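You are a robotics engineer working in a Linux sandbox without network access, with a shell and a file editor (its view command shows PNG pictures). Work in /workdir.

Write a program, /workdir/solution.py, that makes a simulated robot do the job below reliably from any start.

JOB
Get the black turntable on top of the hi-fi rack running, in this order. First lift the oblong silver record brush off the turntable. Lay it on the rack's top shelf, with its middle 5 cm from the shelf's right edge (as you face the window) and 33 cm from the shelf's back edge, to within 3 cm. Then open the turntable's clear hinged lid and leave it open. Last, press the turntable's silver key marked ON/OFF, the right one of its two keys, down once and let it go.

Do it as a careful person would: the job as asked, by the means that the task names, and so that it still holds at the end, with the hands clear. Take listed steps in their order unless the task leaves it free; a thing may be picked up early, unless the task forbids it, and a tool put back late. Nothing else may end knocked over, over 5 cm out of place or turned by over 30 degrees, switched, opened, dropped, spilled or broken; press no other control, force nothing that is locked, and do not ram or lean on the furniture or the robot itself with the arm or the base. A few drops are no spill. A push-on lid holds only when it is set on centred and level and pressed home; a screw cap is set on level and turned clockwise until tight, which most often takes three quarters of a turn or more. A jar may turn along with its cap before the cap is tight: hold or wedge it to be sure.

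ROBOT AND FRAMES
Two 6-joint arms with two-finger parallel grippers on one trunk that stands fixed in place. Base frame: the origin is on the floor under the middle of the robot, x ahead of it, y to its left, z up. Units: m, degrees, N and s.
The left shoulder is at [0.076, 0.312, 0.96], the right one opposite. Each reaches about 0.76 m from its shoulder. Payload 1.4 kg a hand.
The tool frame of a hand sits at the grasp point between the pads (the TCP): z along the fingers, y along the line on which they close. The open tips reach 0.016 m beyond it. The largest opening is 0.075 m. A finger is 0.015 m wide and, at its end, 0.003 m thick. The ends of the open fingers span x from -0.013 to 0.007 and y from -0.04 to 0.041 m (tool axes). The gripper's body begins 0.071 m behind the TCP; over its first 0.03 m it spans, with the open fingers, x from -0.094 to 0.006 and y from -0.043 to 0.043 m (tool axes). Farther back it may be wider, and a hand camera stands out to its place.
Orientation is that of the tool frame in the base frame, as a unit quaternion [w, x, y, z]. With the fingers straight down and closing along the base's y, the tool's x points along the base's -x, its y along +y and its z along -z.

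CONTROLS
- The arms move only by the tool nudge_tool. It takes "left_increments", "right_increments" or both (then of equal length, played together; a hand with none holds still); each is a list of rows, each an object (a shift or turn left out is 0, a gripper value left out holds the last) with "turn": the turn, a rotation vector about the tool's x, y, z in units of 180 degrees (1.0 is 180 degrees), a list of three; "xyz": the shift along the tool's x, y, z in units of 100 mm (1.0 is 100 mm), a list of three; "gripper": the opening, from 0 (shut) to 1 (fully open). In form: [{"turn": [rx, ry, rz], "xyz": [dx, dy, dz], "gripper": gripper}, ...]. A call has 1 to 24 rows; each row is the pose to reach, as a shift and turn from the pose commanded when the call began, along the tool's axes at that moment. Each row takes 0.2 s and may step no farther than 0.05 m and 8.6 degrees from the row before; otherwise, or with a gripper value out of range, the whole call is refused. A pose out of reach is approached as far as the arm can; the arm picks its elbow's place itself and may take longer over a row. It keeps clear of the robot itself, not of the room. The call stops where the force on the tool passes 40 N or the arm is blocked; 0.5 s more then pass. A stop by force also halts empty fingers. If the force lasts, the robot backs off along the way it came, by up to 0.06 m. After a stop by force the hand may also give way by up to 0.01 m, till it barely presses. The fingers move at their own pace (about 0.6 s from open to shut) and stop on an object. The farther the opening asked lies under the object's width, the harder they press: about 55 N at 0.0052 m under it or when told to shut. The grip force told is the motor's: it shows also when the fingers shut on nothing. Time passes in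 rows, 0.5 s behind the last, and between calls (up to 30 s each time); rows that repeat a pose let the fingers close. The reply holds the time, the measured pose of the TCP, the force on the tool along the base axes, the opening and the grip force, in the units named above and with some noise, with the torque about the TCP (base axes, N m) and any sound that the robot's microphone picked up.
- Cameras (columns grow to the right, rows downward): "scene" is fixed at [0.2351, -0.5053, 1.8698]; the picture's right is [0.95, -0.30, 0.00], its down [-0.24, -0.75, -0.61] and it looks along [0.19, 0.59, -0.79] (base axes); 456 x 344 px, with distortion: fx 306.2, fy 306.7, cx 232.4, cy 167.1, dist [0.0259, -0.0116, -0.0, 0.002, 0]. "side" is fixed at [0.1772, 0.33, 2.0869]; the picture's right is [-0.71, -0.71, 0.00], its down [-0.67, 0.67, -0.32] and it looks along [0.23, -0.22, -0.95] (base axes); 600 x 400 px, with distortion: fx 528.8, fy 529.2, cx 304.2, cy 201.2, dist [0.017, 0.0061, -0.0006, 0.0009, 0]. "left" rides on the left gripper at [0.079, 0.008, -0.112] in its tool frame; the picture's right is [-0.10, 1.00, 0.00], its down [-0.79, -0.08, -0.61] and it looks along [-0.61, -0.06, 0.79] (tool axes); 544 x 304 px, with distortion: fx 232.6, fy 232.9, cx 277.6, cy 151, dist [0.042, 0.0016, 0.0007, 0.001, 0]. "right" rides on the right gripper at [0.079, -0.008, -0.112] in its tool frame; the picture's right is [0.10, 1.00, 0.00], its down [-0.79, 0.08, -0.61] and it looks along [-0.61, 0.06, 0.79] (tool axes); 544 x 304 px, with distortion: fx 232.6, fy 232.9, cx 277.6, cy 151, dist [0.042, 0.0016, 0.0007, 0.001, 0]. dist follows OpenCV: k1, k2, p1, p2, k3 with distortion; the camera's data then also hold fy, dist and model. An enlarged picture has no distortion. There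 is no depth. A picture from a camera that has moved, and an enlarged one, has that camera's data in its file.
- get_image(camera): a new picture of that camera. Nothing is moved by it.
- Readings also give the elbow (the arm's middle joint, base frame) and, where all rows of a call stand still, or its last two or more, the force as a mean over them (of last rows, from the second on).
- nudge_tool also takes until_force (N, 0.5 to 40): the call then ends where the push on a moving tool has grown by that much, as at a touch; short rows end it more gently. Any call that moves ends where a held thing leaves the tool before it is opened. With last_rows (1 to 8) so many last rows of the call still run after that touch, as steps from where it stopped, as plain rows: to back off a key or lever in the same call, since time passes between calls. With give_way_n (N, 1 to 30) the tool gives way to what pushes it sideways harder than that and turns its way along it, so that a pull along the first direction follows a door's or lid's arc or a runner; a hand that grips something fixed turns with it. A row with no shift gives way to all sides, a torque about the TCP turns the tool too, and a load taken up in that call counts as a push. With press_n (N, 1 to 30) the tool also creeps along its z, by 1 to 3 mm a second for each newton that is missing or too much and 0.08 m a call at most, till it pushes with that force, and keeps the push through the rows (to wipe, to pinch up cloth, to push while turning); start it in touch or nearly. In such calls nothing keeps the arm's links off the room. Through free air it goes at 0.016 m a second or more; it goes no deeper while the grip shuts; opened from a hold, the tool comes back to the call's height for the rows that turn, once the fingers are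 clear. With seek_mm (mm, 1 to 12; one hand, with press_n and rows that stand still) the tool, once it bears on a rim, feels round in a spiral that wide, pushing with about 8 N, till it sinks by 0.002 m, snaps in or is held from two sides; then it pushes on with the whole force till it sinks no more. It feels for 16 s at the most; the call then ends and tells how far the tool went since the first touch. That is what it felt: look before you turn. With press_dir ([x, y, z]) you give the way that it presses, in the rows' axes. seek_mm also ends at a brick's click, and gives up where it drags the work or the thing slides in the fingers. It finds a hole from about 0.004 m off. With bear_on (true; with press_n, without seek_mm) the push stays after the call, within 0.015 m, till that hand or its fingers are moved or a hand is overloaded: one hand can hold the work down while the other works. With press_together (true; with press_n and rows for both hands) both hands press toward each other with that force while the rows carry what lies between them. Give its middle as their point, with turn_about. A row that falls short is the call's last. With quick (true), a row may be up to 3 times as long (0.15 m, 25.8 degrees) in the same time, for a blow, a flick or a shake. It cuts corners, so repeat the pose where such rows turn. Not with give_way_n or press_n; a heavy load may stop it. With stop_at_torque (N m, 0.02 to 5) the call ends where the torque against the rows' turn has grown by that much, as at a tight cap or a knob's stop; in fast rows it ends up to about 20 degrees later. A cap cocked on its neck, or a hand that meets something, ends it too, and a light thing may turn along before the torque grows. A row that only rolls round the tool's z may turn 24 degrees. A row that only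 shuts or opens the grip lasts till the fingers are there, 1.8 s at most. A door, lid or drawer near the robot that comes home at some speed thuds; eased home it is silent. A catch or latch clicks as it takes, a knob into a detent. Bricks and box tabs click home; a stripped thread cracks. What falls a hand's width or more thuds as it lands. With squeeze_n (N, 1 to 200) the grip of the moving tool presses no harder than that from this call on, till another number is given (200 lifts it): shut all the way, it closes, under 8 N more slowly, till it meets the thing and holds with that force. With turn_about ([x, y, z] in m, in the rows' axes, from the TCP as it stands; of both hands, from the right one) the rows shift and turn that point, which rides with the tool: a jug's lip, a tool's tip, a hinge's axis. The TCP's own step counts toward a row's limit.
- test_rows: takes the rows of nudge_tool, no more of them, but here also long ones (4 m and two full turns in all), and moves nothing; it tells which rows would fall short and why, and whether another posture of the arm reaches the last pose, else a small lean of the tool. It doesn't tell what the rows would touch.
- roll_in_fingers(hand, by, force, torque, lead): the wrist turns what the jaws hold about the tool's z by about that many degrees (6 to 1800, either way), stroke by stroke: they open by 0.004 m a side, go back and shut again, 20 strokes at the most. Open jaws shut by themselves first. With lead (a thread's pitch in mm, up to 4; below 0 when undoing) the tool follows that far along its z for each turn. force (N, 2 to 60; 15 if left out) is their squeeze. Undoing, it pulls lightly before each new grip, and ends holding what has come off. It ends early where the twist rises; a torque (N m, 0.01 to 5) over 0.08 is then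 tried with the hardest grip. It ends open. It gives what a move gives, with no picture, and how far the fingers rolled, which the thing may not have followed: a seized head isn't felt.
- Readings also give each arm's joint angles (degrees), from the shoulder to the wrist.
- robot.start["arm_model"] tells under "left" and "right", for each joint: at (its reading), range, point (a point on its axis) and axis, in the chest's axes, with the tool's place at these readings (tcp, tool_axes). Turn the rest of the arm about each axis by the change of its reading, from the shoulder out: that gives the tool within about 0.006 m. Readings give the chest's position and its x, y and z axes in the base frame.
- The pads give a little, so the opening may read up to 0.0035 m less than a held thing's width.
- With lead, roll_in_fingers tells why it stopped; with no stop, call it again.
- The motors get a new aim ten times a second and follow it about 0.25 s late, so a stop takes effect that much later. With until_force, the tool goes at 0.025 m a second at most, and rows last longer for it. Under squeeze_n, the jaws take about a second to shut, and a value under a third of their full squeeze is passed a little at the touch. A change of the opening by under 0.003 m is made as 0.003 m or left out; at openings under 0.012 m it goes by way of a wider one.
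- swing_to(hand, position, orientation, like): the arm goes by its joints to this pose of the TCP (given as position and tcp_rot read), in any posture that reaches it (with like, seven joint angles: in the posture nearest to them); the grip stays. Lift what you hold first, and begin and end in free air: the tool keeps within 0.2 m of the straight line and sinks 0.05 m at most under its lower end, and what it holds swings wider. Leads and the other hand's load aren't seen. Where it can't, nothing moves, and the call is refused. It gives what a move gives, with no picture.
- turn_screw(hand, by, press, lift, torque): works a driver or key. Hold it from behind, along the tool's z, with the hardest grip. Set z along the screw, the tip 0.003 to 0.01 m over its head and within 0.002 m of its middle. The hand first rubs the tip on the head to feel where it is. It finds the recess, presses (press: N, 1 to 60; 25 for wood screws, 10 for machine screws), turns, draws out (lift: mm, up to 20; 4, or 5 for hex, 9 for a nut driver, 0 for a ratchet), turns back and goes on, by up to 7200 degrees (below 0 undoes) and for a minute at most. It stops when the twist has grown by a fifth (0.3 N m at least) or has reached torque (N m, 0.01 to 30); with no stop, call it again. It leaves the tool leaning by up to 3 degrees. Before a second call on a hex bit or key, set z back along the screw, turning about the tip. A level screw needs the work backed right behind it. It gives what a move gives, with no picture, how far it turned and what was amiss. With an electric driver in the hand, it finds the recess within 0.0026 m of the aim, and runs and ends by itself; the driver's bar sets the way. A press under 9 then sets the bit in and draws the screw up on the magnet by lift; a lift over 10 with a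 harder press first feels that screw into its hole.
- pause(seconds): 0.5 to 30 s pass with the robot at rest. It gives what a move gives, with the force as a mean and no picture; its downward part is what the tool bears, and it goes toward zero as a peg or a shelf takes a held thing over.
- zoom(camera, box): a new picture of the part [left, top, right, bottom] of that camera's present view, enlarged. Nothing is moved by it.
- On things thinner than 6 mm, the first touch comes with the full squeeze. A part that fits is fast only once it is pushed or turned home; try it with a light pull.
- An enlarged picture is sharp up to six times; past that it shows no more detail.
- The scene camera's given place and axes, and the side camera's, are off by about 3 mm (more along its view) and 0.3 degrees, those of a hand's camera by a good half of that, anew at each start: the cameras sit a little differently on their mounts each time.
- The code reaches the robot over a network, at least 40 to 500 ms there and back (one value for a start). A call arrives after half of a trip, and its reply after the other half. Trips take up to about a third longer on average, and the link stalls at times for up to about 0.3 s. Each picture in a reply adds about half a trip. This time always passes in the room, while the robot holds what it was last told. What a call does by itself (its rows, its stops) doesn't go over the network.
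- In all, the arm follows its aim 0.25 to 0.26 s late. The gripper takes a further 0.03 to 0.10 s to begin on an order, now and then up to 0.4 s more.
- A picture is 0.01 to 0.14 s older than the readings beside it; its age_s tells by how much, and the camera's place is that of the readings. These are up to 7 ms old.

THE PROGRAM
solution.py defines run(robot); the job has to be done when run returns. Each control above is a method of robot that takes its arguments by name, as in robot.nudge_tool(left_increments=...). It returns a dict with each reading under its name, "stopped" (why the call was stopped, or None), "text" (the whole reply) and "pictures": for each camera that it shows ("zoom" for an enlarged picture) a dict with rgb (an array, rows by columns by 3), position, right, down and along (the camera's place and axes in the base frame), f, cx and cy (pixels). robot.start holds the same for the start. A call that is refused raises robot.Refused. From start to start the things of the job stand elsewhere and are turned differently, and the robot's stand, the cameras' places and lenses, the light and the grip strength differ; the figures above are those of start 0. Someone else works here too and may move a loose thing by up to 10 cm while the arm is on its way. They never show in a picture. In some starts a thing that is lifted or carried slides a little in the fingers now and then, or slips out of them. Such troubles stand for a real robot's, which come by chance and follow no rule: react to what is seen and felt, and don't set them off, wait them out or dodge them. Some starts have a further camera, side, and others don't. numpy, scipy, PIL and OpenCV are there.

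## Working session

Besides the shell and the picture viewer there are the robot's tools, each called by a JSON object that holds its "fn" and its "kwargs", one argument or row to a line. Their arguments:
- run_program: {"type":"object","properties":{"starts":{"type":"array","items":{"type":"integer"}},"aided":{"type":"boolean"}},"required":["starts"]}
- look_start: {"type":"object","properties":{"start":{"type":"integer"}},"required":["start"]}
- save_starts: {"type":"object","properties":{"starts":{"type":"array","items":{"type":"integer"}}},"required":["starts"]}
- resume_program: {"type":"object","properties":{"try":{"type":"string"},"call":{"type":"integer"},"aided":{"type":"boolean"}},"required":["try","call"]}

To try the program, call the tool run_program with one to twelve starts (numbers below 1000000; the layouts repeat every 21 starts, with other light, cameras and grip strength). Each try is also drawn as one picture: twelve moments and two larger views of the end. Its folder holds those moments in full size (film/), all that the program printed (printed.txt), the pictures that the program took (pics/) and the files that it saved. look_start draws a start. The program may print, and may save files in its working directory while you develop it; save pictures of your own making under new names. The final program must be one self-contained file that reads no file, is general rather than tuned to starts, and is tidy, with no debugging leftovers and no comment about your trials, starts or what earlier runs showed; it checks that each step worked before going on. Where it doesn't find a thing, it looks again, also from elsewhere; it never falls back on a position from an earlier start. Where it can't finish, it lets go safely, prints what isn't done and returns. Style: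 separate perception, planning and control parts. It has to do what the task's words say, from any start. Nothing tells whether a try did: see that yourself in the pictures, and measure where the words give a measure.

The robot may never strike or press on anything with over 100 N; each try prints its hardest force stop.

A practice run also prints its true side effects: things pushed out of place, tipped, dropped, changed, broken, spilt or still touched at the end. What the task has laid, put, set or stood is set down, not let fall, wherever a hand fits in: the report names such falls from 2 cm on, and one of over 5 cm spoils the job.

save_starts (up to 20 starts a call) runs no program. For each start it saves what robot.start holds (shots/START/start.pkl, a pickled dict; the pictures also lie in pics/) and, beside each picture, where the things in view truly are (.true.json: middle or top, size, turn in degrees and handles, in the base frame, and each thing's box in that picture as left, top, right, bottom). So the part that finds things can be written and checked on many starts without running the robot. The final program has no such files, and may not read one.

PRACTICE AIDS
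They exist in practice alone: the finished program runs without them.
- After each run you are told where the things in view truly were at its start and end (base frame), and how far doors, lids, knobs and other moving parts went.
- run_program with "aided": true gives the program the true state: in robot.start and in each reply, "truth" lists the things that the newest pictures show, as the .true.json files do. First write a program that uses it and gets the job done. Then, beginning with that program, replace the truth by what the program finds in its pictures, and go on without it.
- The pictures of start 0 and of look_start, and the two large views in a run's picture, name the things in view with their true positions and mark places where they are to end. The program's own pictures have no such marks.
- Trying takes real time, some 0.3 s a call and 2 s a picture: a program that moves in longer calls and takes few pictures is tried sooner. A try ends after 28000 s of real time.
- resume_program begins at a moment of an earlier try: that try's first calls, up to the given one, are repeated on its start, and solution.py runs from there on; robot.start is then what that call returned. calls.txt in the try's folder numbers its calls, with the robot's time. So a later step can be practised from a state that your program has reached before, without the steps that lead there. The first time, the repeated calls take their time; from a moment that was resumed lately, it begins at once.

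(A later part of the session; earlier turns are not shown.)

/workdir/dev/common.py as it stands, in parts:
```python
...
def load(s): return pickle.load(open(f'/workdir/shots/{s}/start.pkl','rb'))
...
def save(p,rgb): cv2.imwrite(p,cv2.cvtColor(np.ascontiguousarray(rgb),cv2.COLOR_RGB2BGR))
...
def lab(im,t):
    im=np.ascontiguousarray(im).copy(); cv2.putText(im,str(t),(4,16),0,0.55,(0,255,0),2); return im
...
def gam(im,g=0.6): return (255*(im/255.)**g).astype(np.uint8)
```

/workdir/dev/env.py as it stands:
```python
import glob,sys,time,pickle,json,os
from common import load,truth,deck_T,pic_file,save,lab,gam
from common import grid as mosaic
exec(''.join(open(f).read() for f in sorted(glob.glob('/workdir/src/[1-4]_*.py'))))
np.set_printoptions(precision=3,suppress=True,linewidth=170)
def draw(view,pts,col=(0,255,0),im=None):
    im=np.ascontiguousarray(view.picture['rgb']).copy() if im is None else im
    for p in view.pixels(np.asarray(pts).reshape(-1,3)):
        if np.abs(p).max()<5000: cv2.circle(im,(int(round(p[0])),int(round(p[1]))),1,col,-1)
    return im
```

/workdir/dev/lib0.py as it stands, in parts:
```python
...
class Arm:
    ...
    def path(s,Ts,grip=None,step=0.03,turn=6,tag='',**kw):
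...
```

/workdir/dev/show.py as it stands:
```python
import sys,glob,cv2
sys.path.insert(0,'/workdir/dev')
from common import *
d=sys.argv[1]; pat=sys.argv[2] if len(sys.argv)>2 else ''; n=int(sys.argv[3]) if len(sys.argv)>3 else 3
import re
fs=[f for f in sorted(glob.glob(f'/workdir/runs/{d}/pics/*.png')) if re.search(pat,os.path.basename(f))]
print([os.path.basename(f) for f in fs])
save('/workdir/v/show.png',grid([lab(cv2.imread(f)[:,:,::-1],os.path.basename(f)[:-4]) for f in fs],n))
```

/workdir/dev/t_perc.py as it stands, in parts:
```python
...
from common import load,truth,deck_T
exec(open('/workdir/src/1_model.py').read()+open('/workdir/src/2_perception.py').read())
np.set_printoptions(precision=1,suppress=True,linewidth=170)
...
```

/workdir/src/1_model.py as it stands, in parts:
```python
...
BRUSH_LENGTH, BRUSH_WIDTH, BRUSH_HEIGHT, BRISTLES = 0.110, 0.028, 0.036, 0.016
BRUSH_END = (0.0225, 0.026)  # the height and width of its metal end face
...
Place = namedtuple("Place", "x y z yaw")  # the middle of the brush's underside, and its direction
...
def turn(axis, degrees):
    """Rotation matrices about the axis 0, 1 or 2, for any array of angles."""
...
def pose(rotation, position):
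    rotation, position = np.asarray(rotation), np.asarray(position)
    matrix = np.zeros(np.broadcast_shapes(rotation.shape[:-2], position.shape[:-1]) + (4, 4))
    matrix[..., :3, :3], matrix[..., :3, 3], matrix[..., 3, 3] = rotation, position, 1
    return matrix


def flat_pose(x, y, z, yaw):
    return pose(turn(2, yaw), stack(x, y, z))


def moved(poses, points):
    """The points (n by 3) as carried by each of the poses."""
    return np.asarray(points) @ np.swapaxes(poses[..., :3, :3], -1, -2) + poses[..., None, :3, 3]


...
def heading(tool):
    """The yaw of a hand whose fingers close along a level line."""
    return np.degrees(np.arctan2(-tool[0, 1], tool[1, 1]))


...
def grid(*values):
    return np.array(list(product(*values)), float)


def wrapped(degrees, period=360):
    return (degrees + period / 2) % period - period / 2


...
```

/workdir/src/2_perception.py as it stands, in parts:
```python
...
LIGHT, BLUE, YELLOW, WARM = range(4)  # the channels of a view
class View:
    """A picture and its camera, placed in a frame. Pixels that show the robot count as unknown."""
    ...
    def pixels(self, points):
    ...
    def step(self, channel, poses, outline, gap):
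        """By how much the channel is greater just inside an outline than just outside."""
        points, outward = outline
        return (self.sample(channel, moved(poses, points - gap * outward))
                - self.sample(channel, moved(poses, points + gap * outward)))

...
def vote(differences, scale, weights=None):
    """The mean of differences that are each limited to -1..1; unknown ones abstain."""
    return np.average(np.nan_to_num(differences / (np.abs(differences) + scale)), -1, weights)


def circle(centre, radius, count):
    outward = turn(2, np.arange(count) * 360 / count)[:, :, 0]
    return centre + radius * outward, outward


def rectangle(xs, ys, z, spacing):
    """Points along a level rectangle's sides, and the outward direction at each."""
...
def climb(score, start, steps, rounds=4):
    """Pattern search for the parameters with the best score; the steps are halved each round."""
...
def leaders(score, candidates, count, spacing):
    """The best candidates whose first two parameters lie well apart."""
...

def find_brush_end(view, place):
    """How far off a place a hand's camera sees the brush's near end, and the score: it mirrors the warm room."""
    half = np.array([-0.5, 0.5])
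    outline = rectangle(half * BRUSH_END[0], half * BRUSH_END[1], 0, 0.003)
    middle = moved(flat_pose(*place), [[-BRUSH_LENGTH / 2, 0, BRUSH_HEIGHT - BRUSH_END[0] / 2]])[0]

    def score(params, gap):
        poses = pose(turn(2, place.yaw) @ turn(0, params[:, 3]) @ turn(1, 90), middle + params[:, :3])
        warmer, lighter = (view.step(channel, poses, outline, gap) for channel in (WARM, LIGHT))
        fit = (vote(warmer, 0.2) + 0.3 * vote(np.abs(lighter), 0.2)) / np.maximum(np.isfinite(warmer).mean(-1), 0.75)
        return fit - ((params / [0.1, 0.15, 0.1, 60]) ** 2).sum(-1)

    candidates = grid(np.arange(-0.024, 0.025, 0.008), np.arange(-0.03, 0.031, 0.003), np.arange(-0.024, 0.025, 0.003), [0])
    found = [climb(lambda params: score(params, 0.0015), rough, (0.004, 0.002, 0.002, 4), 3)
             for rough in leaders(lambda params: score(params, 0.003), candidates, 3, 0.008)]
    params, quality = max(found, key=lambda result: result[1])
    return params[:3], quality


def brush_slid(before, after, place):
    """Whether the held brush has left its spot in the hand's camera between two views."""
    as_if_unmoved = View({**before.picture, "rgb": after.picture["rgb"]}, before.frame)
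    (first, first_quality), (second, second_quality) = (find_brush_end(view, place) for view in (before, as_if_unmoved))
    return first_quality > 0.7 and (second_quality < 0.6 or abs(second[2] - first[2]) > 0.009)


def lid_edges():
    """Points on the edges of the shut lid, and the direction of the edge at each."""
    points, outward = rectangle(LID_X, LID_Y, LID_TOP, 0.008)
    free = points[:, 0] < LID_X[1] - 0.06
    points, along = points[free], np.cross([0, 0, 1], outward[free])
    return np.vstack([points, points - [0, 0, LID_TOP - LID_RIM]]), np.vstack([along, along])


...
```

{"fn": "run_program", "kwargs": {
  "starts": [20,13,100],
  "aided": true
}}

```text
start 20: the program ran to its end; ended at 330 s after 254 calls; force stops 0; side effects: none; picture: runs/018_start20/film.png
truly, at the start (base frame, m): carbon record brush middle [0.611, 0.077, 1.062], turned 0.0 degrees; turntable lid middle [0.621, 0.204, 1.028], turned to -0.0 degrees (shut 0.0, open 75.0); black turntable start key middle [0.465, 0.039, 0.98], slid to -0.0 (shut 0.0, open 0.002); brass weight middle [0.465, 0.386, 0.986], turned -90.0 degrees; fir cone middle [0.501, -0.528, 0.967], turned -96.0 degrees; stylus box lid middle [0.509, 0.487, 0.916], turned to -0.0 degrees (shut 0.0, open 105.0); stylus box middle [0.51, 0.487, 0.899], turned -90.0 degrees; red ornament middle [0.45, -0.049, 0.649], turned -90.0 degrees; disc player next key middle [0.448, 0.016, 0.701], slid to -0.0 (shut 0.0, open 0.002); right speaker grille middle [0.423, -0.599, 0.639], turned -102.0 degrees; black turntable speed key middle [0.465, 0.079, 0.98], slid to -0.0 (shut 0.0, open 0.002); disc player back key middle [0.448, 0.052, 0.701], slid to -0.0 (shut 0.0, open 0.002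); disc player power key middle [0.448, 0.385, 0.675], slid to -0.0 (shut 0.0, open 0.002); right loudspeaker middle [0.541, -0.624, 0.638], turned -102.0 degrees; disc player stop key middle [0.448, 0.092, 0.701], slid to -0.0 (shut 0.0, open 0.002); black turntable cue lever middle [0.682, 0.024, 0.985], turned to -0.0 degrees (shut 0.0, open 50.0)
truly, at the end (base frame, m): carbon record brush middle [0.528, -0.088, 0.904], turned 18.0 degrees; turntable lid middle [0.798, 0.204, 1.187], turned to 70.4 degrees (shut 0.0, open 75.0); black turntable start key middle [0.465, 0.039, 0.98], slid to -0.0 (shut 0.0, open 0.002); fir cone middle [0.501, -0.528, 0.967], turned -96.0 degrees; brass weight middle [0.465, 0.386, 0.986], turned -90.0 degrees; stylus box lid middle [0.509, 0.487, 0.916], turned to -0.0 degrees (shut 0.0, open 105.0); fir cone middle [0.449, -0.655, 0.965], turned 76.0 degrees; black turntable speed key middle [0.465, 0.079, 0.98], slid to -0.0 (shut 0.0, open 0.002)
truly, parts that move: turntable lid turns from 0 (shut) to 75 (open) degrees: -0 at the start, -0 to 70.4 on the way, 70.4 at the end; black turntable start key slides from 0 (shut) to 2 (open) mm: -0 at the start, -0 to 2 on the way, -0 at the end; stylus box lid turns from 0 (shut) to 105 (open) degrees: -0 at the start, -0 to -0 on the way, -0 at the end; disc player next key slides from 0 (shut) to 2 (open) mm: -0 at the start, -0 to -0 on the way, -0 at the end; black turntable speed key slides from 0 (shut) to 2 (open) mm: -0 at the start, -0 to -0 on the way, -0 at the end; disc player back key slides from 0 (shut) to 2 (open) mm: -0 at the start, -0 to -0 on the way, -0 at the end; disc player power key slides from 0 (shut) to 2 (open) mm: -0 at the start, -0 to -0 on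 the way, -0 at the end; disc player stop key slides from 0 (shut) to 2 (open) mm: -0 at the start, -0 to -0 on the way, -0 at the end
Done: the brush lies on the shelf, the lid is open and the turntable runs.

start 13: the program ran to its end; ended at 428 s after 257 calls; force stops 0; side effects: none; picture: runs/018_start13/film.png
truly, at the start (base frame, m): carbon record brush middle [0.482, 0.271, 1.062], turned 0.0 degrees; turntable lid middle [0.571, 0.254, 1.028], turned to -0.0 degrees (shut 0.0, open 75.0); black turntable start key middle [0.415, 0.089, 0.98], slid to -0.0 (shut 0.0, open 0.002); brass weight middle [0.415, 0.436, 0.986], turned -90.0 degrees; fir cone middle [0.451, -0.478, 0.967], turned -96.0 degrees; stylus box lid middle [0.459, 0.537, 0.916], turned to -0.0 degrees (shut 0.0, open 105.0); stylus box middle [0.46, 0.537, 0.899], turned -90.0 degrees; fir cone middle [0.399, -0.605, 0.965], turned 76.0 degrees; right speaker grille middle [0.373, -0.549, 0.639], turned -102.0 degrees; black turntable speed key middle [0.415, 0.129, 0.98], slid to -0.0 (shut 0.0, open 0.002); right loudspeaker middle [0.491, -0.574, 0.638], turned -102.0 degrees; red ornament middle [0.4, 0.001, 0.649], turned -90.0 degrees; record middle [0.59, 0.304, 0.995], turned -90.0 degrees; black turntable platter middle [0.59, 0.304, 0.981], turned to -0.0 degrees (shut 0.0, open 360.0); disc player power key middle [0.398, 0.435, 0.675], slid to -0.0 (shut 0.0, open 0.002); disc player next key middle [0.398, 0.066, 0.701], slid to -0.0 (shut 0.0, open 0.002)
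truly, at the end (base frame, m): carbon record brush middle [0.473, -0.036, 0.904], turned 19.0 degrees; turntable lid middle [0.754, 0.254, 1.187], turned to 72.1 degrees (shut 0.0, open 75.0); black turntable start key middle [0.415, 0.089, 0.98], slid to -0.0 (shut 0.0, open 0.002); fir cone middle [0.451, -0.478, 0.967], turned -96.0 degrees; brass weight middle [0.415, 0.436, 0.986], turned -90.0 degrees; fir cone middle [0.399, -0.605, 0.965], turned 76.0 degrees; stylus box lid middle [0.459, 0.537, 0.916], turned to -0.0 degrees (shut 0.0, open 105.0); black turntable speed key middle [0.415, 0.129, 0.98], slid to -0.0 (shut 0.0, open 0.002)
truly, parts that move: turntable lid turns from 0 (shut) to 75 (open) degrees: -0 at the start, -0 to 72.1 on the way, 72.1 at the end; black turntable start key slides from 0 (shut) to 2 (open) mm: -0 at the start, -0 to 2 on the way, -0 at the end; stylus box lid turns from 0 (shut) to 105 (open) degrees: -0 at the start, -0 to -0 on the way, -0 at the end; black turntable speed key slides from 0 (shut) to 2 (open) mm: -0 at the start, -0 to -0 on the way, -0 at the end; black turntable platter turns from 0 (shut) to 360 (open) degrees: -0 at the start, -0 to 889.8 on the way, 889.8 at the end; disc player power key slides from 0 (shut) to 2 (open) mm: -0 at the start, -0 to -0 on the way, -0 at the end; disc player next key slides from 0 (shut) to 2 (open) mm: -0 at the start, -0 to -0 on the way, -0 at the end; disc player back key slides from 0 (shut) to 2 (open) mm: -0 at the start, -0 to -0 on the way, -0 at the end
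the left arm stopped: stopped in row 3 (left hand): the held thing left the tool; the commanded pose is now the measured one
Done: the brush lies on the shelf, the lid is open and the turntable runs.

start 100: the program ran to its end; ended at 187 s after 137 calls; force stops 0; side effects: none; picture: runs/018_start100/film.png
truly, at the start (base frame, m): carbon record brush middle [0.541, -0.115, 1.062], turned -45.0 degrees; turntable lid middle [0.654, -0.154, 1.028], turned to -0.0 degrees (shut 0.0, open 75.0); black turntable start key middle [0.427, -0.16, 0.98], slid to -0.0 (shut 0.0, open 0.002); red ornament middle [0.354, -0.211, 0.649], turned -135.0 degrees; black turntable cue lever middle [0.57, -0.324, 0.985], turned to -0.0 degrees (shut 0.0, open 50.0); black turntable speed key middle [0.455, -0.132, 0.98], slid to -0.0 (shut 0.0, open 0.002); fir cone middle [0.051, -0.587, 0.967], turned -141.0 degrees; disc player stop key middle [0.453, -0.11, 0.701], slid to -0.0 (shut 0.0, open 0.002); black turntable arm tube middle [0.629, -0.341, 1.022], turned to -0.1 degrees (shut 0.0, open 14.0); brass weight middle [0.672, 0.086, 0.986], turned -135.0 degrees; black turntable tonearm middle [0.634, -0.346, 1.016], turned to -0.0 degrees (shut 0.0, open 51.0); fir cone middle [0.619, -0.004, 0.791], turned -131.0 degrees; disc player pause key middle [0.479, -0.083, 0.701], slid to -0.0 (shut 0.0, open 0.002); disc player open key middle [0.543, -0.02, 0.701], slid to -0.0 (shut 0.0, open 0.002); disc player play key middle [0.508, -0.055, 0.701], slid to -0.0 (shut 0.0, open 0.002); stylus box lid middle [0.775, 0.126, 0.916], turned to -0.0 degrees (shut 0.0, open 105.0)
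truly, at the end (base frame, m): carbon record brush middle [0.381, -0.298, 0.904], turned -20.0 degrees; turntable lid middle [0.67, -0.17, 1.086], turned to 17.3 degrees (shut 0.0, open 75.0); black turntable start key middle [0.427, -0.16, 0.98], slid to -0.0 (shut 0.0, open 0.002); fir cone middle [0.051, -0.587, 0.967], turned -141.0 degrees; fir cone middle [-0.075, -0.639, 0.965], turned 31.0 degrees; right speaker grille middle [-0.053, -0.581, 0.639], turned -147.0 degrees; brass weight middle [0.672, 0.086, 0.986], turned -135.0 degrees; right loudspeaker middle [0.012, -0.682, 0.638], turned -147.0 degrees
truly, parts that move: turntable lid turns from 0 (shut) to 75 (open) degrees: -0 at the start, -0 to 17.3 on the way, 17.3 at the end; black turntable start key slides from 0 (shut) to 2 (open) mm: -0 at the start, -0 to -0 on the way, -0 at the end; black turntable cue lever turns from 0 (shut) to 50 (open) degrees: -0 at the start, -0 to -0 on the way, -0 at the end; black turntable speed key slides from 0 (shut) to 2 (open) mm: -0 at the start, -0 to -0 on the way, -0 at the end; disc player stop key slides from 0 (shut) to 2 (open) mm: -0 at the start, -0 to -0 on the way, -0 at the end; black turntable arm tube turns from 0 (shut) to 14 (open) degrees: -0.1 at the start, -0.1 to -0.1 on the way, -0.1 at the end; black turntable tonearm turns from 0 (shut) to 51 (open) degrees: -0 at the start, -0 to -0 on the way, 0 at the end; disc player pause key slides from 0 (shut) to 2 (open) mm: -0 at the start, -0 to -0 on the way, -0 at the end
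Stopped: there is no free way for the arm. Not done: open the lid, check the brush, press the ON/OFF key, check the brush at the end.
```

```bash
cd /workdir; python dev/sum.py '018*' | cut -c1-1500; tail -12 runs/018_start100/trace.txt | cut -c1-220
```

```text
== 018_start100
   c11 see[-126 -102 1044]-0 q0.76 b[-126 -102 1062][0 0] c13 see[-125 -102 1044]-0 q0.76 b[-126 -102 1062][0 0] T(r p47 a0.02 h0.024 y23 >-0.112,-0.343,0.886,25) e[8,11,-6]q0.66 e[6,4,1]q0.66 e[7,4,1]q0.79  
   HOOK far done 
   HOOK lay offset c41 see[-30 -105 1044]24 q0.70 b[-29 -104 1062][25 0] c43 see[-31 -103 1044]24 q0.74 b[-29 -104 1062][25 0] T(r p47 a0.02 h0.024 y24 >-0.069,-0.348,0.886,25) e[2,5,0]q0.80 e[-1,1,-0]q0.85 e[0,1,-0]q0.86  e[11,6,-1]q0.65 c73 see[-65 -342 886]25 q0.79 b[-64 -343 904][26 0] 
   HOOK done T(r p47 a0.02 h0.024 y33 >-0.119,-0.348,0.886,25) e[8,7,-6]q0.60 c84 see[-64 -342 886]25 q0.79 b[-64 -343 904][26 0] T(r p47 a0.02 h0.024 y33 >-0.119,-0.348,0.886,25) e[16,13,-11]q0.54 e[0,-1,0]q0.69 e[4,2,-1]q0.80  e[2,5,6]q0.63 c110 see[-110 -344 886]25 q0.80 b[-110 -345 904][25 0] lid(17p 17.0 q4.0 t17.3) END deck error [1 -5] -0.23 goal [-112 -343]  | b[-110 -345 904][25 0] lid 17.3
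== 018_start13
   c10 see[-106 -33 1044]0 q0.77 b[-108 -33 1062][0 0] c12 see[-105 -33 1044]-1 q0.76 b[-108 -33 1062][0 0] T(l p47 a0.032 h0.024 y-1 >-0.110,-0.344,0.886,15) e[1,-1,1]q0.91 e[0,-2,-1]q0.77 e[1,-2,-1]q0.79  
   HOOK far done 
   HOOK lay offset c38 see[-13 -32 1044]0 q0.68 b[-16 -33 1062][0 0] c40 see[-13 -33 1044]1 q0.74 b[-16 -33 1062][0 0] T(l p47 a0.032 h0.024 y1 >-0.067,-0.349,0.886,10) e[1,0,-1]q0.78 
   !!c49 l move [-46 -34 1109stopped in row 3 (left hand): the held thing left the tool; the commanded pose is now the measured one
 c54 see[-12 -32 1044]1 q0.69 b[-15 -33 1062][1 0] c56 see[-13 -33 1044]1 q0.76 b[-15 -33 1062][1 0] T(l p47 a0.032 h0.024 y1 >-0.067,-0.349,0.886,10) e[1,-0,1]q0.76 e[1,-1,-1]q0.82 e[2,-1,-1]q0.88  e[6,-4,3]q0.91 c84 see[-62 -353 886]10 q0.75 b[-63 -351 904][11 0] 
   HOOK done T(r p47 a0.02 h0.024 y17 >-0.117,-0.349,0.886,25) e[10,6,-3]q0.65 c93 see[-62 -352 886]10 q0.75 b[-63 -351 904][11 0] T(r p47 a0.02 h0.024 y17 >-0.117,-0.349,0.886,25) e[6,5,-1]q0.65 e[0,-1,3]q0.78 e[0,-1,3]q0.81  e[3,2,6]q0.72 c116 see[-109 -346 886]26 q0.79 b[-111 -345 904][27 0] lid(19p 20.0 q3.7 t20.4) lid(14p 60.5 q3.9 t59.9) lid(5p 72.5 q4.5 t72.1) 
   HOOK lay offset T(r p47 a0.02 h0.024 y25 >-0.162,-0.344,0.886,25) e[7,6,-5]q0.70 e[-9,-5,8]q0.71 e[-8,-4,8]q0.79  e[-10,-3,8]q0.69 c205 see[-165 -341 886]27 q0.78 b[-167 -340 904][28 0] 
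   HOOK done c207 see[-165 -341 886]26 q0.79 b[-167 -340 904][28 0] T(r p43 a0.032 h0.024 y26 >-0.117,-0.349,0.886,15) e[5,4,-2]q0.68 c212 see[-165 -340 886]28 q0.78 b[-167 -340 904][28 0] c214 see[-165 -340 886]27 q0.79 b[-167 -340 904][28 0] T(r p43 a0.032 h0.024 y27 >-0.117,-0.349,0.886,15) e[5,5,-3]q0.66 e[-3,-2,4]q0.67 e[-3,-1,4]q0.78  e[-3,4,7]q0.77 c238 see[-116 -341 886]18 q0.78 b[-117 -340 904][19 0] key1.27 key1.28 click T T T c257 see[-116 -341 886]18 q0.78 b[-117 -340 904][19 0] END deck error [-3 2] 0.18 goal [-110 -344]  | b[-117 -340 904][19 0] lid 72.1
== 018_start20
   c10 see[-29 -177 1044]-0 q0.75 b[-29 -177 1062][0 0] c12 see[-29 -178 1044]0 q0.76 b[-29 -177 1062][0 0] T(l p60 a0.052 h0.038 y-7 >-0.13,-0.21,1.044,0) e[-1,4,0]q0.86 e[2,-4,-1]q0.83 e[2,-4,-1]q0.83  
   HOOK far done 
   HOOK lay offset c40 see[66 -179 1044]-5 q0.68 b[66 -179 1062][-6 0] c42 see[66 -179 1044]-8 q0.70 b[66 -179 1062][-6 0] T(l p60 a0.052 h0.038 y-15 >-0.13,-0.21,1.044,0) e[0,3,1]q0.88 e[6,-7,-2]q0.82 e[5,-7,-2]q0.81  e[9,-3,-0]q0.95 c69 see[-120 -213 1044]-0 q0.64 b[-121 -213 1062][0 0] T(r p51 a0.02 h0.024 y7 >-0.069,-0.349,0.886,25) e[-3,-2,3]q0.91 e[3,2,-1]q0.81 e[3,2,-1]q0.80  e[2,2,2]q0.86 c94 see[-63 -350 886]26 q0.80 b[-64 -348 904][27 0] 
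   HOOK done T(r p47 a0.02 h0.024 y26 >-0.119,-0.349,0.886,25) e[5,8,-6]q0.72 e[-7,-2,6]q0.82 e[-9,-3,7]q0.83  e[-4,-1,1]q0.77 c117 see[-120 -349 886]26 q0.80 b[-121 -348 904][26 0] lid(18p 19.5 q2.5 t18.8) lid(15p 61.5 q3.1 t61.8) lid(4p 70.0 q3.1 t70.4) 
   HOOK lay offset T(r p47 a0.02 h0.024 y26 >-0.164,-0.344,0.886,25) e[6,8,-7]q0.66 c185 see[-120 -348 886]26 q0.80 b[-121 -348 904][26 0] c187 see[-122 -350 886]26 q0.79 b[-121 -348 904][26 0] T(r p47 a0.02 h0.024 y25 >-0.164,-0.344,0.886,25) e[-4,4,3]q0.71 e[2,3,-2]q0.80 e[0,2,-2]q0.86  e[7,5,4]q0.71 c210 see[-152 -339 886]26 q0.80 b[-152 -337 904][26 0] 
   HOOK done c212 see[-152 -339 886]26 q0.80 b[-152 -337 904][26 0] T(r p47 a0.032 h0.024 y25 >-0.119,-0.349,0.886,15) e[-3,1,2]q0.71 e[1,2,-2]q0.73 e[-1,0,-2]q0.83  e[5,4,2]q0.81 c235 see[-111 -343 886]18 q0.79 b[-112 -342 904][18 0] key1.22 key1.18 click T T T c254 see[-111 -343 886]18 q0.79 b[-112 -342 904][18 0] END deck error [1 0] 0.00 goal [-112 -344]  | b[-112 -342 904][18 0] lid 70.4
127 174.5 l push [-208 -66 1090] p93 lag [-8 3 -31] F [15 1 1] [-12 11 -3] op0  | b[-110 -345 904][25 0] lid 9.0  
128 175.3 l push [-201 -65 1110] p92 lag [-10 4 -4] F [16 1 -1] [-13 12 -3] op0  | b[-110 -345 904][25 0] lid 12.2  
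129 176.0 l push [-197 -66 1121] p90 lag [-12 3 11] F [18 1 -2] [-18 16 -1] op0  | b[-110 -345 904][25 0] lid 14.0  
130 176.8 l push [-193 -65 1132] p90 lag [-13 4 19] F [20 1 -3] [-14 12 1] op0  | b[-110 -345 904][25 0] lid 15.7  
131 177.6 l push [-189 -65 1142] p90 lag [-13 4 27] F [19 1 -3] [-18 16 -1] op0  | b[-110 -345 904][25 0] lid 17.3  
132 178.9 l relax [-189 -65 1144] p90 lag [-1 0 2] F [1 0 -0] [-0 1 1] op0  | b[-110 -345 904][25 0] lid 17.3  
133 180.3 l rub_li [-219 -62 1153] p90 lag [3 -2 -2] F [-4 0 0] [3 -1 -1] op0  | b[-110 -345 904][25 0] lid 17.3  
134 184.4 l move [-577 38 1039] p30 lag [3 2 1] F [-0 -0 0] [2 -1 3] op0  | b[-110 -345 904][25 0] lid 17.3  
136 184.4   SEE find_lid (17.0, 4.066923261383488)  | b[-110 -345 904][25 0] lid 17.3
136 184.4 PLAN Stroke(side='right', tool_point=array([-0.042,  0.   , -0.019]), lid_point=array([-0.205, -0.13 ,  0.967]), yaw=15, pitch=90, first=17.0, last=62.0)
137 186.6 r move [-207 -790 1040] p30 lag [-2 1 2] F [0 -1 -1] [-0 1 0] op52  | b[-110 -345 904][25 0] lid 17.3  
137 186.6 deck error [1 -5] -0.23 goal [-112 -343]  | b[-110 -345 904][25 0] lid 17.3
```

View /workdir/runs/018_start100/film.png

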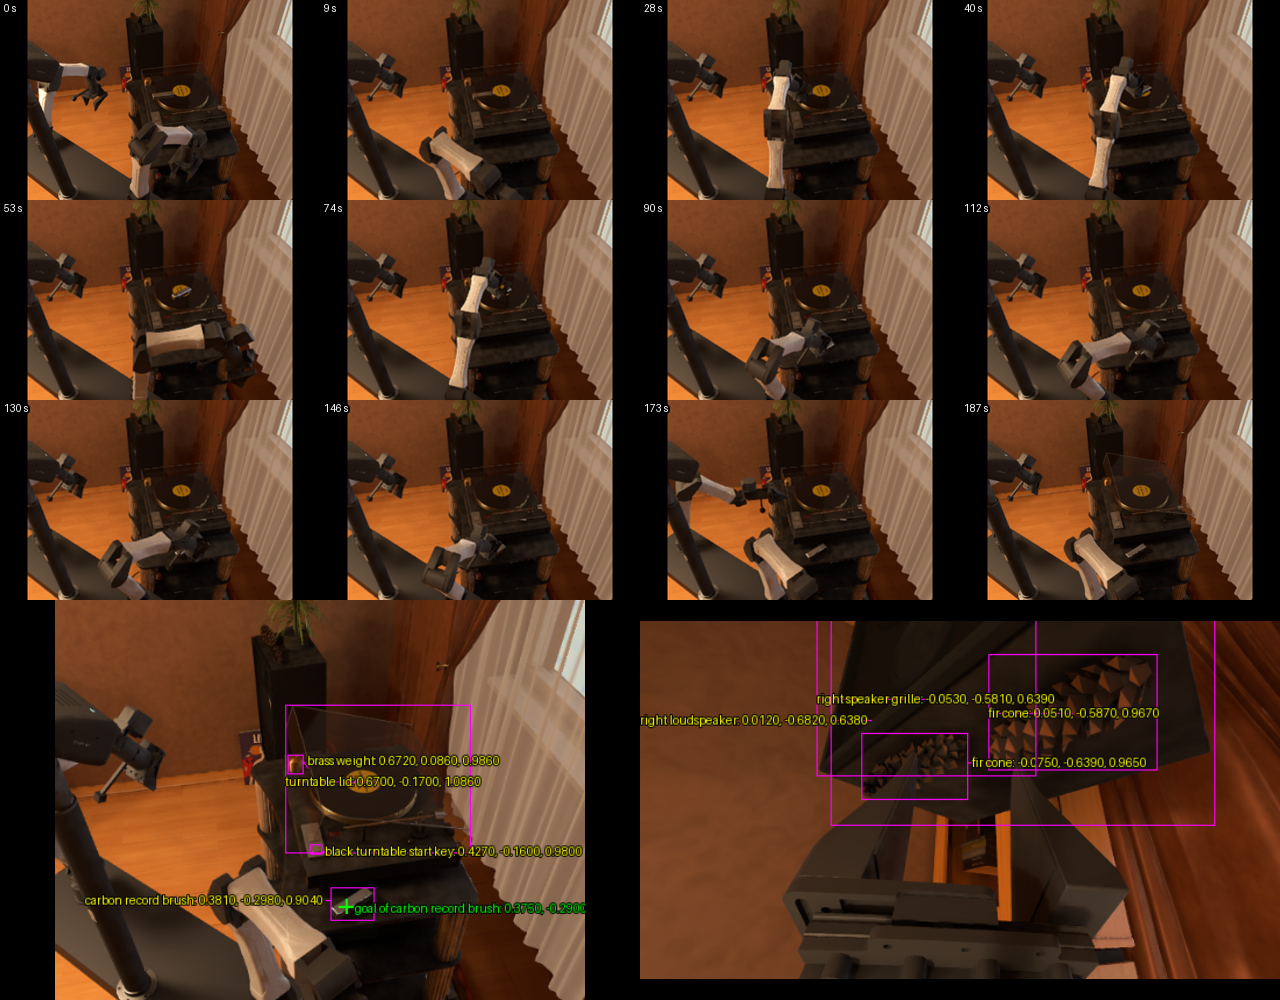

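```bash
cd /workdir/dev && cat hands.py t_end.py; cat > t_ends.py <<'EOF'
from env import *
ims=[]
for run,calls in [a.split(':') for a in sys.argv[1:]]:
    L=pickle.load(open('/workdir/runs/%s/log.pkl'%run,'rb'))
    for e in L:
        if e[0]=='find_brush_end':
            V=View(*e[2][0][1:]); place=Place(*e[2][1]); off,q=find_brush_end(V,place)
            if q>float(calls): continue
            half=np.array([-0.5,0.5]); o=rectangle(half*BRUSH_END[0],half*BRUSH_END[1],0,0.003)[0]
            mid=moved(flat_pose(*place),[[-BRUSH_LENGTH/2,0,BRUSH_HEIGHT-BRUSH_END[0]/2]])[0]
            pts=moved(pose(turn(2,place.yaw)@turn(1,90),mid+off),o)
            c=V.pixels(mid).astype(int); im=gam(V.picture['rgb'],0.8); 
            x0=np.clip(c[0]-70,0,544-140); y0=np.clip(c[1]-80,0,304-140)
            im=cv2.resize(im[y0:y0+140,x0:x0+140],None,fx=2,fy=2,interpolation=cv2.INTER_CUBIC)
            for p in (V.pixels(pts)-[x0,y0])*2: cv2.circle(im,(int(p[0]),int(p[1])),1,(0,255,0),-1)
            ims.append(lab(im,'%s c%d q%.2f'%(run[9:],e[1],q)))
save('/workdir/v/show.png',mosaic(ims[:15],5))
EOF
python t_ends.py 018_start100:0.7 018_start13:0.7 018_start20:0.7
```

```text
# hands.py RUNGLOB.. : mosaic of the hand views at hover (open hand)
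from env import *
ims=[]
for d in sorted(sum([glob.glob('/workdir/runs/'+g) for g in sys.argv[1:]],[])):
    if not os.path.exists(d+'/log.pkl') or 'start29' in d: continue
    L=pickle.load(open(d+'/log.pkl','rb'))
    for name,n,a,r,t in L:
        if name=='hand' and a[2]>0.045:
            im=a[0][1]['rgb']; 
            ims.append(lab(im[:200,130:420],'%s c%d'%(os.path.basename(d)[4:],n)))
save('/workdir/v/show.png',mosaic(ims,5))
from env import *
ims=[]; half=np.array([-0.5,0.5]); neg=[]; pos=[]
for d in sorted(sum([glob.glob('/workdir/runs/'+g) for g in sys.argv[2:]],[])):
    if not os.path.exists(d+'/log.pkl') or '015_start29' in d: continue
    L=pickle.load(open(d+'/log.pkl','rb')); ref=None; k=0
    for name,n,a,r,t in L:
        if name!='hand' or a[2]<0.01: continue
        _,pic,frame,_=a[0]; T=a[1]; place=Place(*a[3]); hy=np.degrees(np.arctan2(-T[0,1],T[1,1]))
        if a[2]>0.045:
            view=View(pic,frame); place=place._replace(yaw=hy+wrapped(place.yaw-hy,180))
            sh,q=find_brush_end(view,place); pos.append(np.r_[sh*1000,q])
            neg+=[find_brush_end(view,place._replace(y=place.y+dy))[1] for dy in(-0.08,0.08)]
print(np.array(pos).round(2).T); print(np.sort(neg).round(2))
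```

View /workdir/v/show.png

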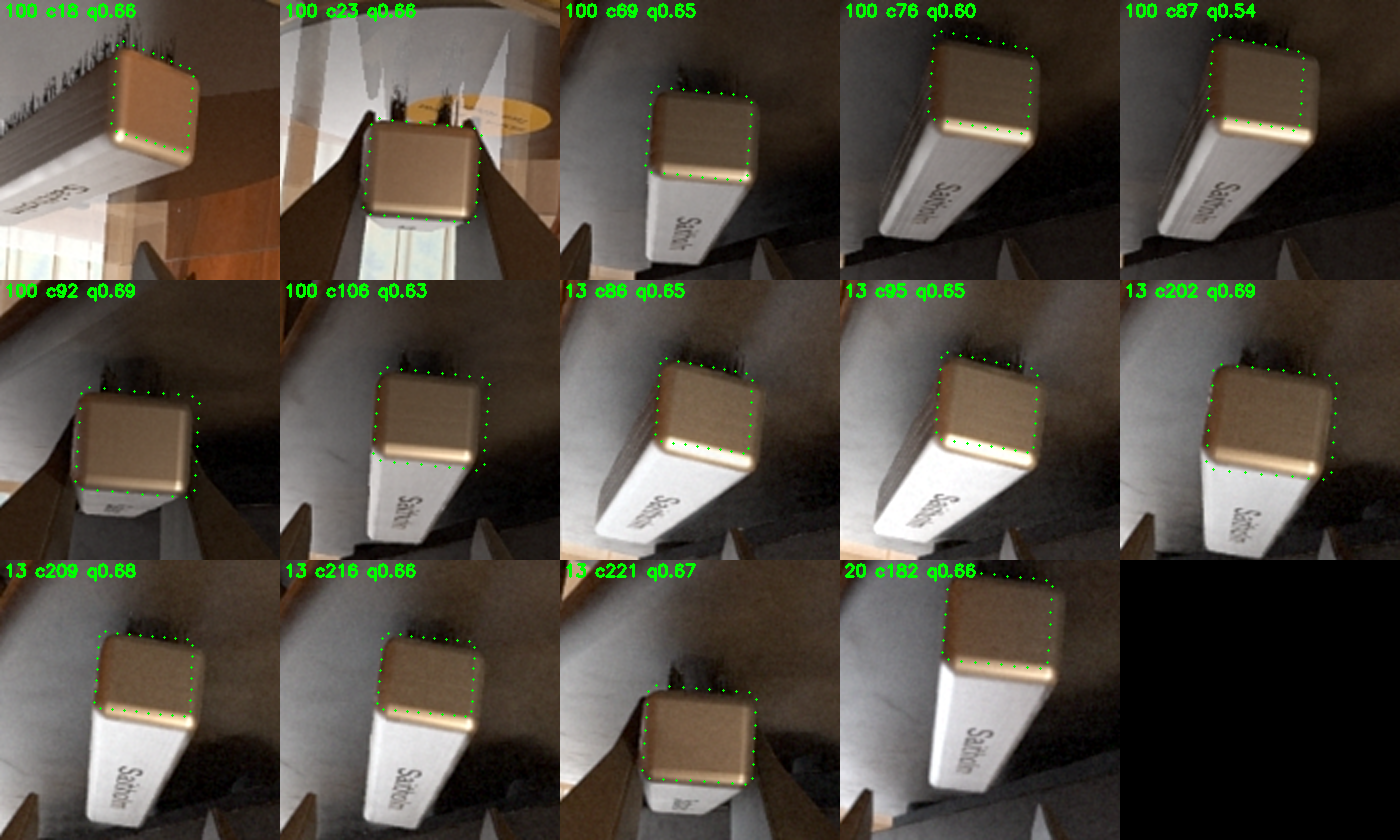

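```bash
cd /workdir/dev && cat > t_end2.py <<'EOF'
from env import *
half=np.array([-0.5,0.5])
def fbe(view,place,wt,wl):
    outline = rectangle(half * BRUSH_END[0], half * BRUSH_END[1], 0, 0.003)
    middle = moved(flat_pose(*place), [[-BRUSH_LENGTH / 2, 0, BRUSH_HEIGHT - BRUSH_END[0] / 2]])[0]
    sides=grid([-BRUSH_END[0]/2],half*BRUSH_END[1],np.arange(0.008,0.06,0.005)); edges=(sides,np.sign(sides)*[0,1,0])
    def score(params, gap):
        poses = pose(turn(2, place.yaw) @ turn(0, params[:, 3]) @ turn(1, 90), middle + params[:, :3])
        warmer, lighter = (view.step(channel, poses, outline, gap) for channel in (WARM, LIGHT))
        top=view.step(BLUE,poses,edges,2*gap if gap<0.002 else gap*1.3)
        fit = (vote(warmer, 0.2) + wl * vote(np.abs(lighter), 0.2)) / np.maximum(np.isfinite(warmer).mean(-1), 0.75)+wt*vote(top,0.2)
        return fit - ((params / [0.1, 0.15, 0.1, 60]) ** 2).sum(-1)
    candidates = grid(np.arange(-0.024, 0.025, 0.008), np.arange(-0.03, 0.031, 0.003), np.arange(-0.024, 0.025, 0.003), [0])
    found = [climb(lambda params: score(params, 0.0015), rough, (0.004, 0.002, 0.002, 4), 3)
             for rough in leaders(lambda params: score(params, 0.003), candidates, 3, 0.008)]
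    params, quality = max(found, key=lambda result: result[1])
    return params[:3], quality
data=[]
for d in sorted(glob.glob('/workdir/runs/01[4-9]*')+glob.glob('/workdir/runs/02*')):
    if not os.path.exists(d+'/log.pkl') or '015_start29' in d: continue
    L=pickle.load(open(d+'/log.pkl','rb'))
    for name,n,a,r,t in L:
        if name!='hand' or a[2]<0.045: continue
        _,pic,frame,_=a[0]; T=a[1]; place=Place(*a[3]); hy=heading(T)
        data.append((os.path.basename(d),n,pic,frame,place._replace(yaw=hy+wrapped(place.yaw-hy,180))))
    del L
print(len(data))
for wt,wl in [(0,0.3),(0.3,0.3),(0.5,0.3),(0.3,0.6)]:
    pos=[];neg=[];offs=[]
    for d,n,pic,frame,place in data:
        v=View(pic,frame); o,q=fbe(v,place,wt,wl); pos.append(q); offs.append(o)
        neg+=[fbe(v,place._replace(y=place.y+dy),wt,wl)[1] for dy in(-0.08,0.08)]
    print(wt,wl,'pos',np.sort(pos)[:12].round(2),'neg',np.sort(neg)[::-1][:12].round(2),'std',np.std(offs,0)*1000,flush=True)
EOF
python t_end2.py
```

```text
60
0 0.3 pos [0.54 0.57 0.6  0.63 0.65 0.65 0.65 0.66 0.66 0.66 0.68 0.68] neg [0.67 0.67 0.65 0.65 0.64 0.64 0.63 0.62 0.62 0.62 0.62 0.61] std [7.366 7.674 4.242]
0.3 0.3 pos [0.41 0.73 0.73 0.76 0.77 0.78 0.79 0.79 0.83 0.85 0.85 0.87] neg [0.72 0.72 0.71 0.69 0.68 0.68 0.67 0.65 0.65 0.65 0.64 0.64] std [5.194 6.182 3.896]
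0.5 0.3 pos [0.45 0.72 0.73 0.77 0.78 0.8  0.82 0.86 0.87 0.88 0.93 0.93] neg [0.76 0.76 0.73 0.73 0.73 0.72 0.71 0.7  0.7  0.69 0.68 0.68] std [6.095 5.531 3.706]
0.3 0.6 pos [0.57 0.89 0.93 0.94 0.94 0.97 0.97 1.   1.01 1.04 1.06 1.07] neg [0.88 0.88 0.88 0.86 0.84 0.83 0.82 0.82 0.81 0.8  0.8  0.8 ] std [5.846 6.312 3.613]
```

```bash
cd /workdir/dev && sed -i 's/for wt,wl in .*/for wt,wl in [(0.3,1.0),(0.2,0.7),(0.45,0.8),(0.3,1.5)]:/; s/,flush=True)/,[data[i][:2] for i in np.argsort(pos)[:3]],flush=True)/' t_end2.py && python t_end2.py
```

```text
60
0.3 1.0 pos [0.78 1.16 1.19 1.2  1.21 1.22 1.23 1.24 1.3  1.31 1.33 1.33] neg [1.12 1.11 1.1  1.08 1.08 1.06 1.05 1.02 1.02 1.02 1.02 1.02] std [6.57  5.602 4.1  ] [('015_start9', 34), ('018_start100', 87), ('017_start37', 11)]
0.2 0.7 pos [0.82 0.92 0.93 0.98 0.99 1.01 1.03 1.04 1.05 1.06 1.07 1.07] neg [0.94 0.92 0.91 0.9  0.9  0.86 0.85 0.85 0.85 0.85 0.84 0.84] std [7.37  7.388 3.648] [('015_start9', 34), ('018_start100', 87), ('017_start37', 11)]
0.45 0.8 pos [0.71 1.06 1.09 1.12 1.14 1.15 1.16 1.18 1.2  1.21 1.23 1.23] neg [1.04 1.01 0.98 0.98 0.97 0.96 0.96 0.94 0.94 0.93 0.93 0.93] std [6.497 6.377 3.958] [('015_start9', 34), ('014_start2', 41), ('018_start100', 48)]
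0.3 1.5 pos [1.39 1.51 1.53 1.53 1.54 1.54 1.57 1.58 1.59 1.62 1.65 1.67] neg [1.44 1.38 1.37 1.37 1.36 1.35 1.34 1.32 1.32 1.32 1.3  1.29] std [7.917 7.484 3.822] [('015_start9', 34), ('017_start37', 11), ('018_start100', 87)]
```

```bash
cd /workdir && python - <<'EOF'
p='src/2_perception.py'; s=open(p).read()
a=s.index("def find_brush_end"); b=s.index("def lid_edges")
s=s[:a]+'''def find_brush_end(view, place):
    """How far off a place a hand's camera sees the brush's near end, and the score: it mirrors the warm room."""
    half = np.array([-0.5, 0.5])
    face = rectangle(half * BRUSH_END[0], half * BRUSH_END[1], 0, 0.003)
    top_edges = grid([-BRUSH_END[0] / 2], half * BRUSH_END[1], np.arange(0.008, 0.06, 0.005))
    top = top_edges, np.sign(top_edges) * [0, 1, 0]
    middle = moved(flat_pose(*place), [[-BRUSH_LENGTH / 2, 0, BRUSH_HEIGHT - BRUSH_END[0] / 2]])[0]

    def score(params, gap):
        poses = pose(turn(2, place.yaw) @ turn(0, params[:, 3]) @ turn(1, 90), middle + params[:, :3])
        warmer, lighter = (view.step(channel, poses, face, gap) for channel in (WARM, LIGHT))
        fit = (vote(warmer, 0.2) + vote(np.abs(lighter), 0.2)) / np.maximum(np.isfinite(warmer).mean(-1), 0.75)
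        fit = fit + 0.3 * vote(view.step(BLUE, poses, top, gap + 0.0015), 0.2)
        return fit - ((params / [0.1, 0.15, 0.1, 60]) ** 2).sum(-1)

    candidates = grid(np.linspace(-0.024, 0.024, 7), np.linspace(-0.03, 0.03, 21), np.linspace(-0.024, 0.024, 17), [0])
    found = [climb(lambda params: score(params, 0.0015), rough, (0.004, 0.002, 0.002, 4), 3)
             for rough in leaders(lambda params: score(params, 0.003), candidates, 3, 0.008)]
    params, quality = max(found, key=lambda result: result[1])
    return params[:3], quality


def brush_slid(before, after, place):
    """Whether the held brush has left its spot in the hand's camera between two views."""
    as_if_unmoved = View({**before.picture, "rgb": after.picture["rgb"]}, before.frame)
    (first, clear), (second, still_clear) = (find_brush_end(view, place) for view in (before, as_if_unmoved))
    return clear > 1.1 and (still_clear < 1.0 or abs(second[2] - first[2]) > 0.009)


'''+s[b:]
open(p,'w').write(s)
EOF
cd dev; cat > t_slid.py <<'EOF'
from env import *
for d in sorted(glob.glob('/workdir/runs/01[7-9]*')+glob.glob('/workdir/runs/02*')):
    if not os.path.exists(d+'/log.pkl'): continue
    L=pickle.load(open(d+'/log.pkl','rb')); out=''
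    for name,n,a,r,t in L:
        if name!='brush_slid': continue
        b,af=View(*a[0][1:]),View(*a[1][1:]); place=Place(*a[2])
        u=View({**b.picture,'rgb':af.picture['rgb']},b.frame)
        (o1,q1),(o2,q2)=find_brush_end(b,place),find_brush_end(u,place)
        out+=' | %.2f %.2f dz%.0f %s'%(q1,q2,(o2-o1)[2]*1000,'SLID' if brush_slid(b,af,place) else '')
    print(os.path.basename(d),out)
EOF
python t_slid.py; ls /workdir/runs | head -20; grep -il "slid" /workdir/runs/00*/printed.txt
```

```text
017_start10  | 1.51 1.50 dz0 
017_start108  | 1.61 1.66 dz0 
017_start11  | 1.51 1.59 dz-0 
017_start12  | 1.52 1.59 dz0 
017_start29  | 1.54 1.54 dz-1 
017_start37  | 1.67 1.68 dz2 
018_start100  | 1.40 1.55 dz0  | 1.62 1.64 dz-0  | 1.39 1.57 dz-0 
018_start13  | 1.48 1.51 dz0  | 1.54 1.61 dz-0  | 1.48 1.50 dz-0  | 1.44 1.51 dz0  | 1.42 1.52 dz1 
018_start20  | 1.55 1.54 dz0  | 1.52 1.51 dz0  | 1.44 1.38 dz0  | 1.56 1.57 dz0  | 1.51 1.56 dz0  | 1.43 1.54 dz0 
003_start0
003_start5
004_start0
005_start0
006_start0
007_start0
008_start0
009_start0
010_start0
011_start0
012_start0
013_start0
014_start2
014_start3
014_start5
014_start8
015_start1
015_start16
015_start23
015_start29
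```

```bash
cd /workdir && ls runs/004_start0/pics runs/005_start0/pics | grep -v json | tr '\n' ' '; python dev/show.py 005_start0 'left' 3; cp v/show.png v/a.png; python dev/show.py 004_start0 'left' 3
```

```text
runs/004_start0/pics: 000_left.png 000_right.png 000_scene.png 000_side.png 003_left.png 004_zoom.png 005_zoom.png 008_left.png 009_zoom.png 011_left.png 012_zoom.png 013_zoom.png 014_zoom.png 021_right.png 023_right.png 024_zoom.png 025_zoom.png  runs/005_start0/pics: 000_left.png 000_right.png 000_scene.png 000_side.png 005_left.png 006_scene.png 010_left.png 011_scene.png 013_left.png 014_scene.png 016_left.png 018_scene.png 021_left.png 022_scene.png 026_left.png 027_scene.png 031_left.png 032_scene.png 034_left.png 035_scene.png 037_left.png 038_scene.png 042_left.png 043_scene.png ['000_left.png', '005_left.png', '010_left.png', '013_left.png', '016_left.png', '021_left.png', '026_left.png', '031_left.png', '034_left.png', '037_left.png', '042_left.png']
['000_left.png', '003_left.png', '008_left.png', '011_left.png']
```

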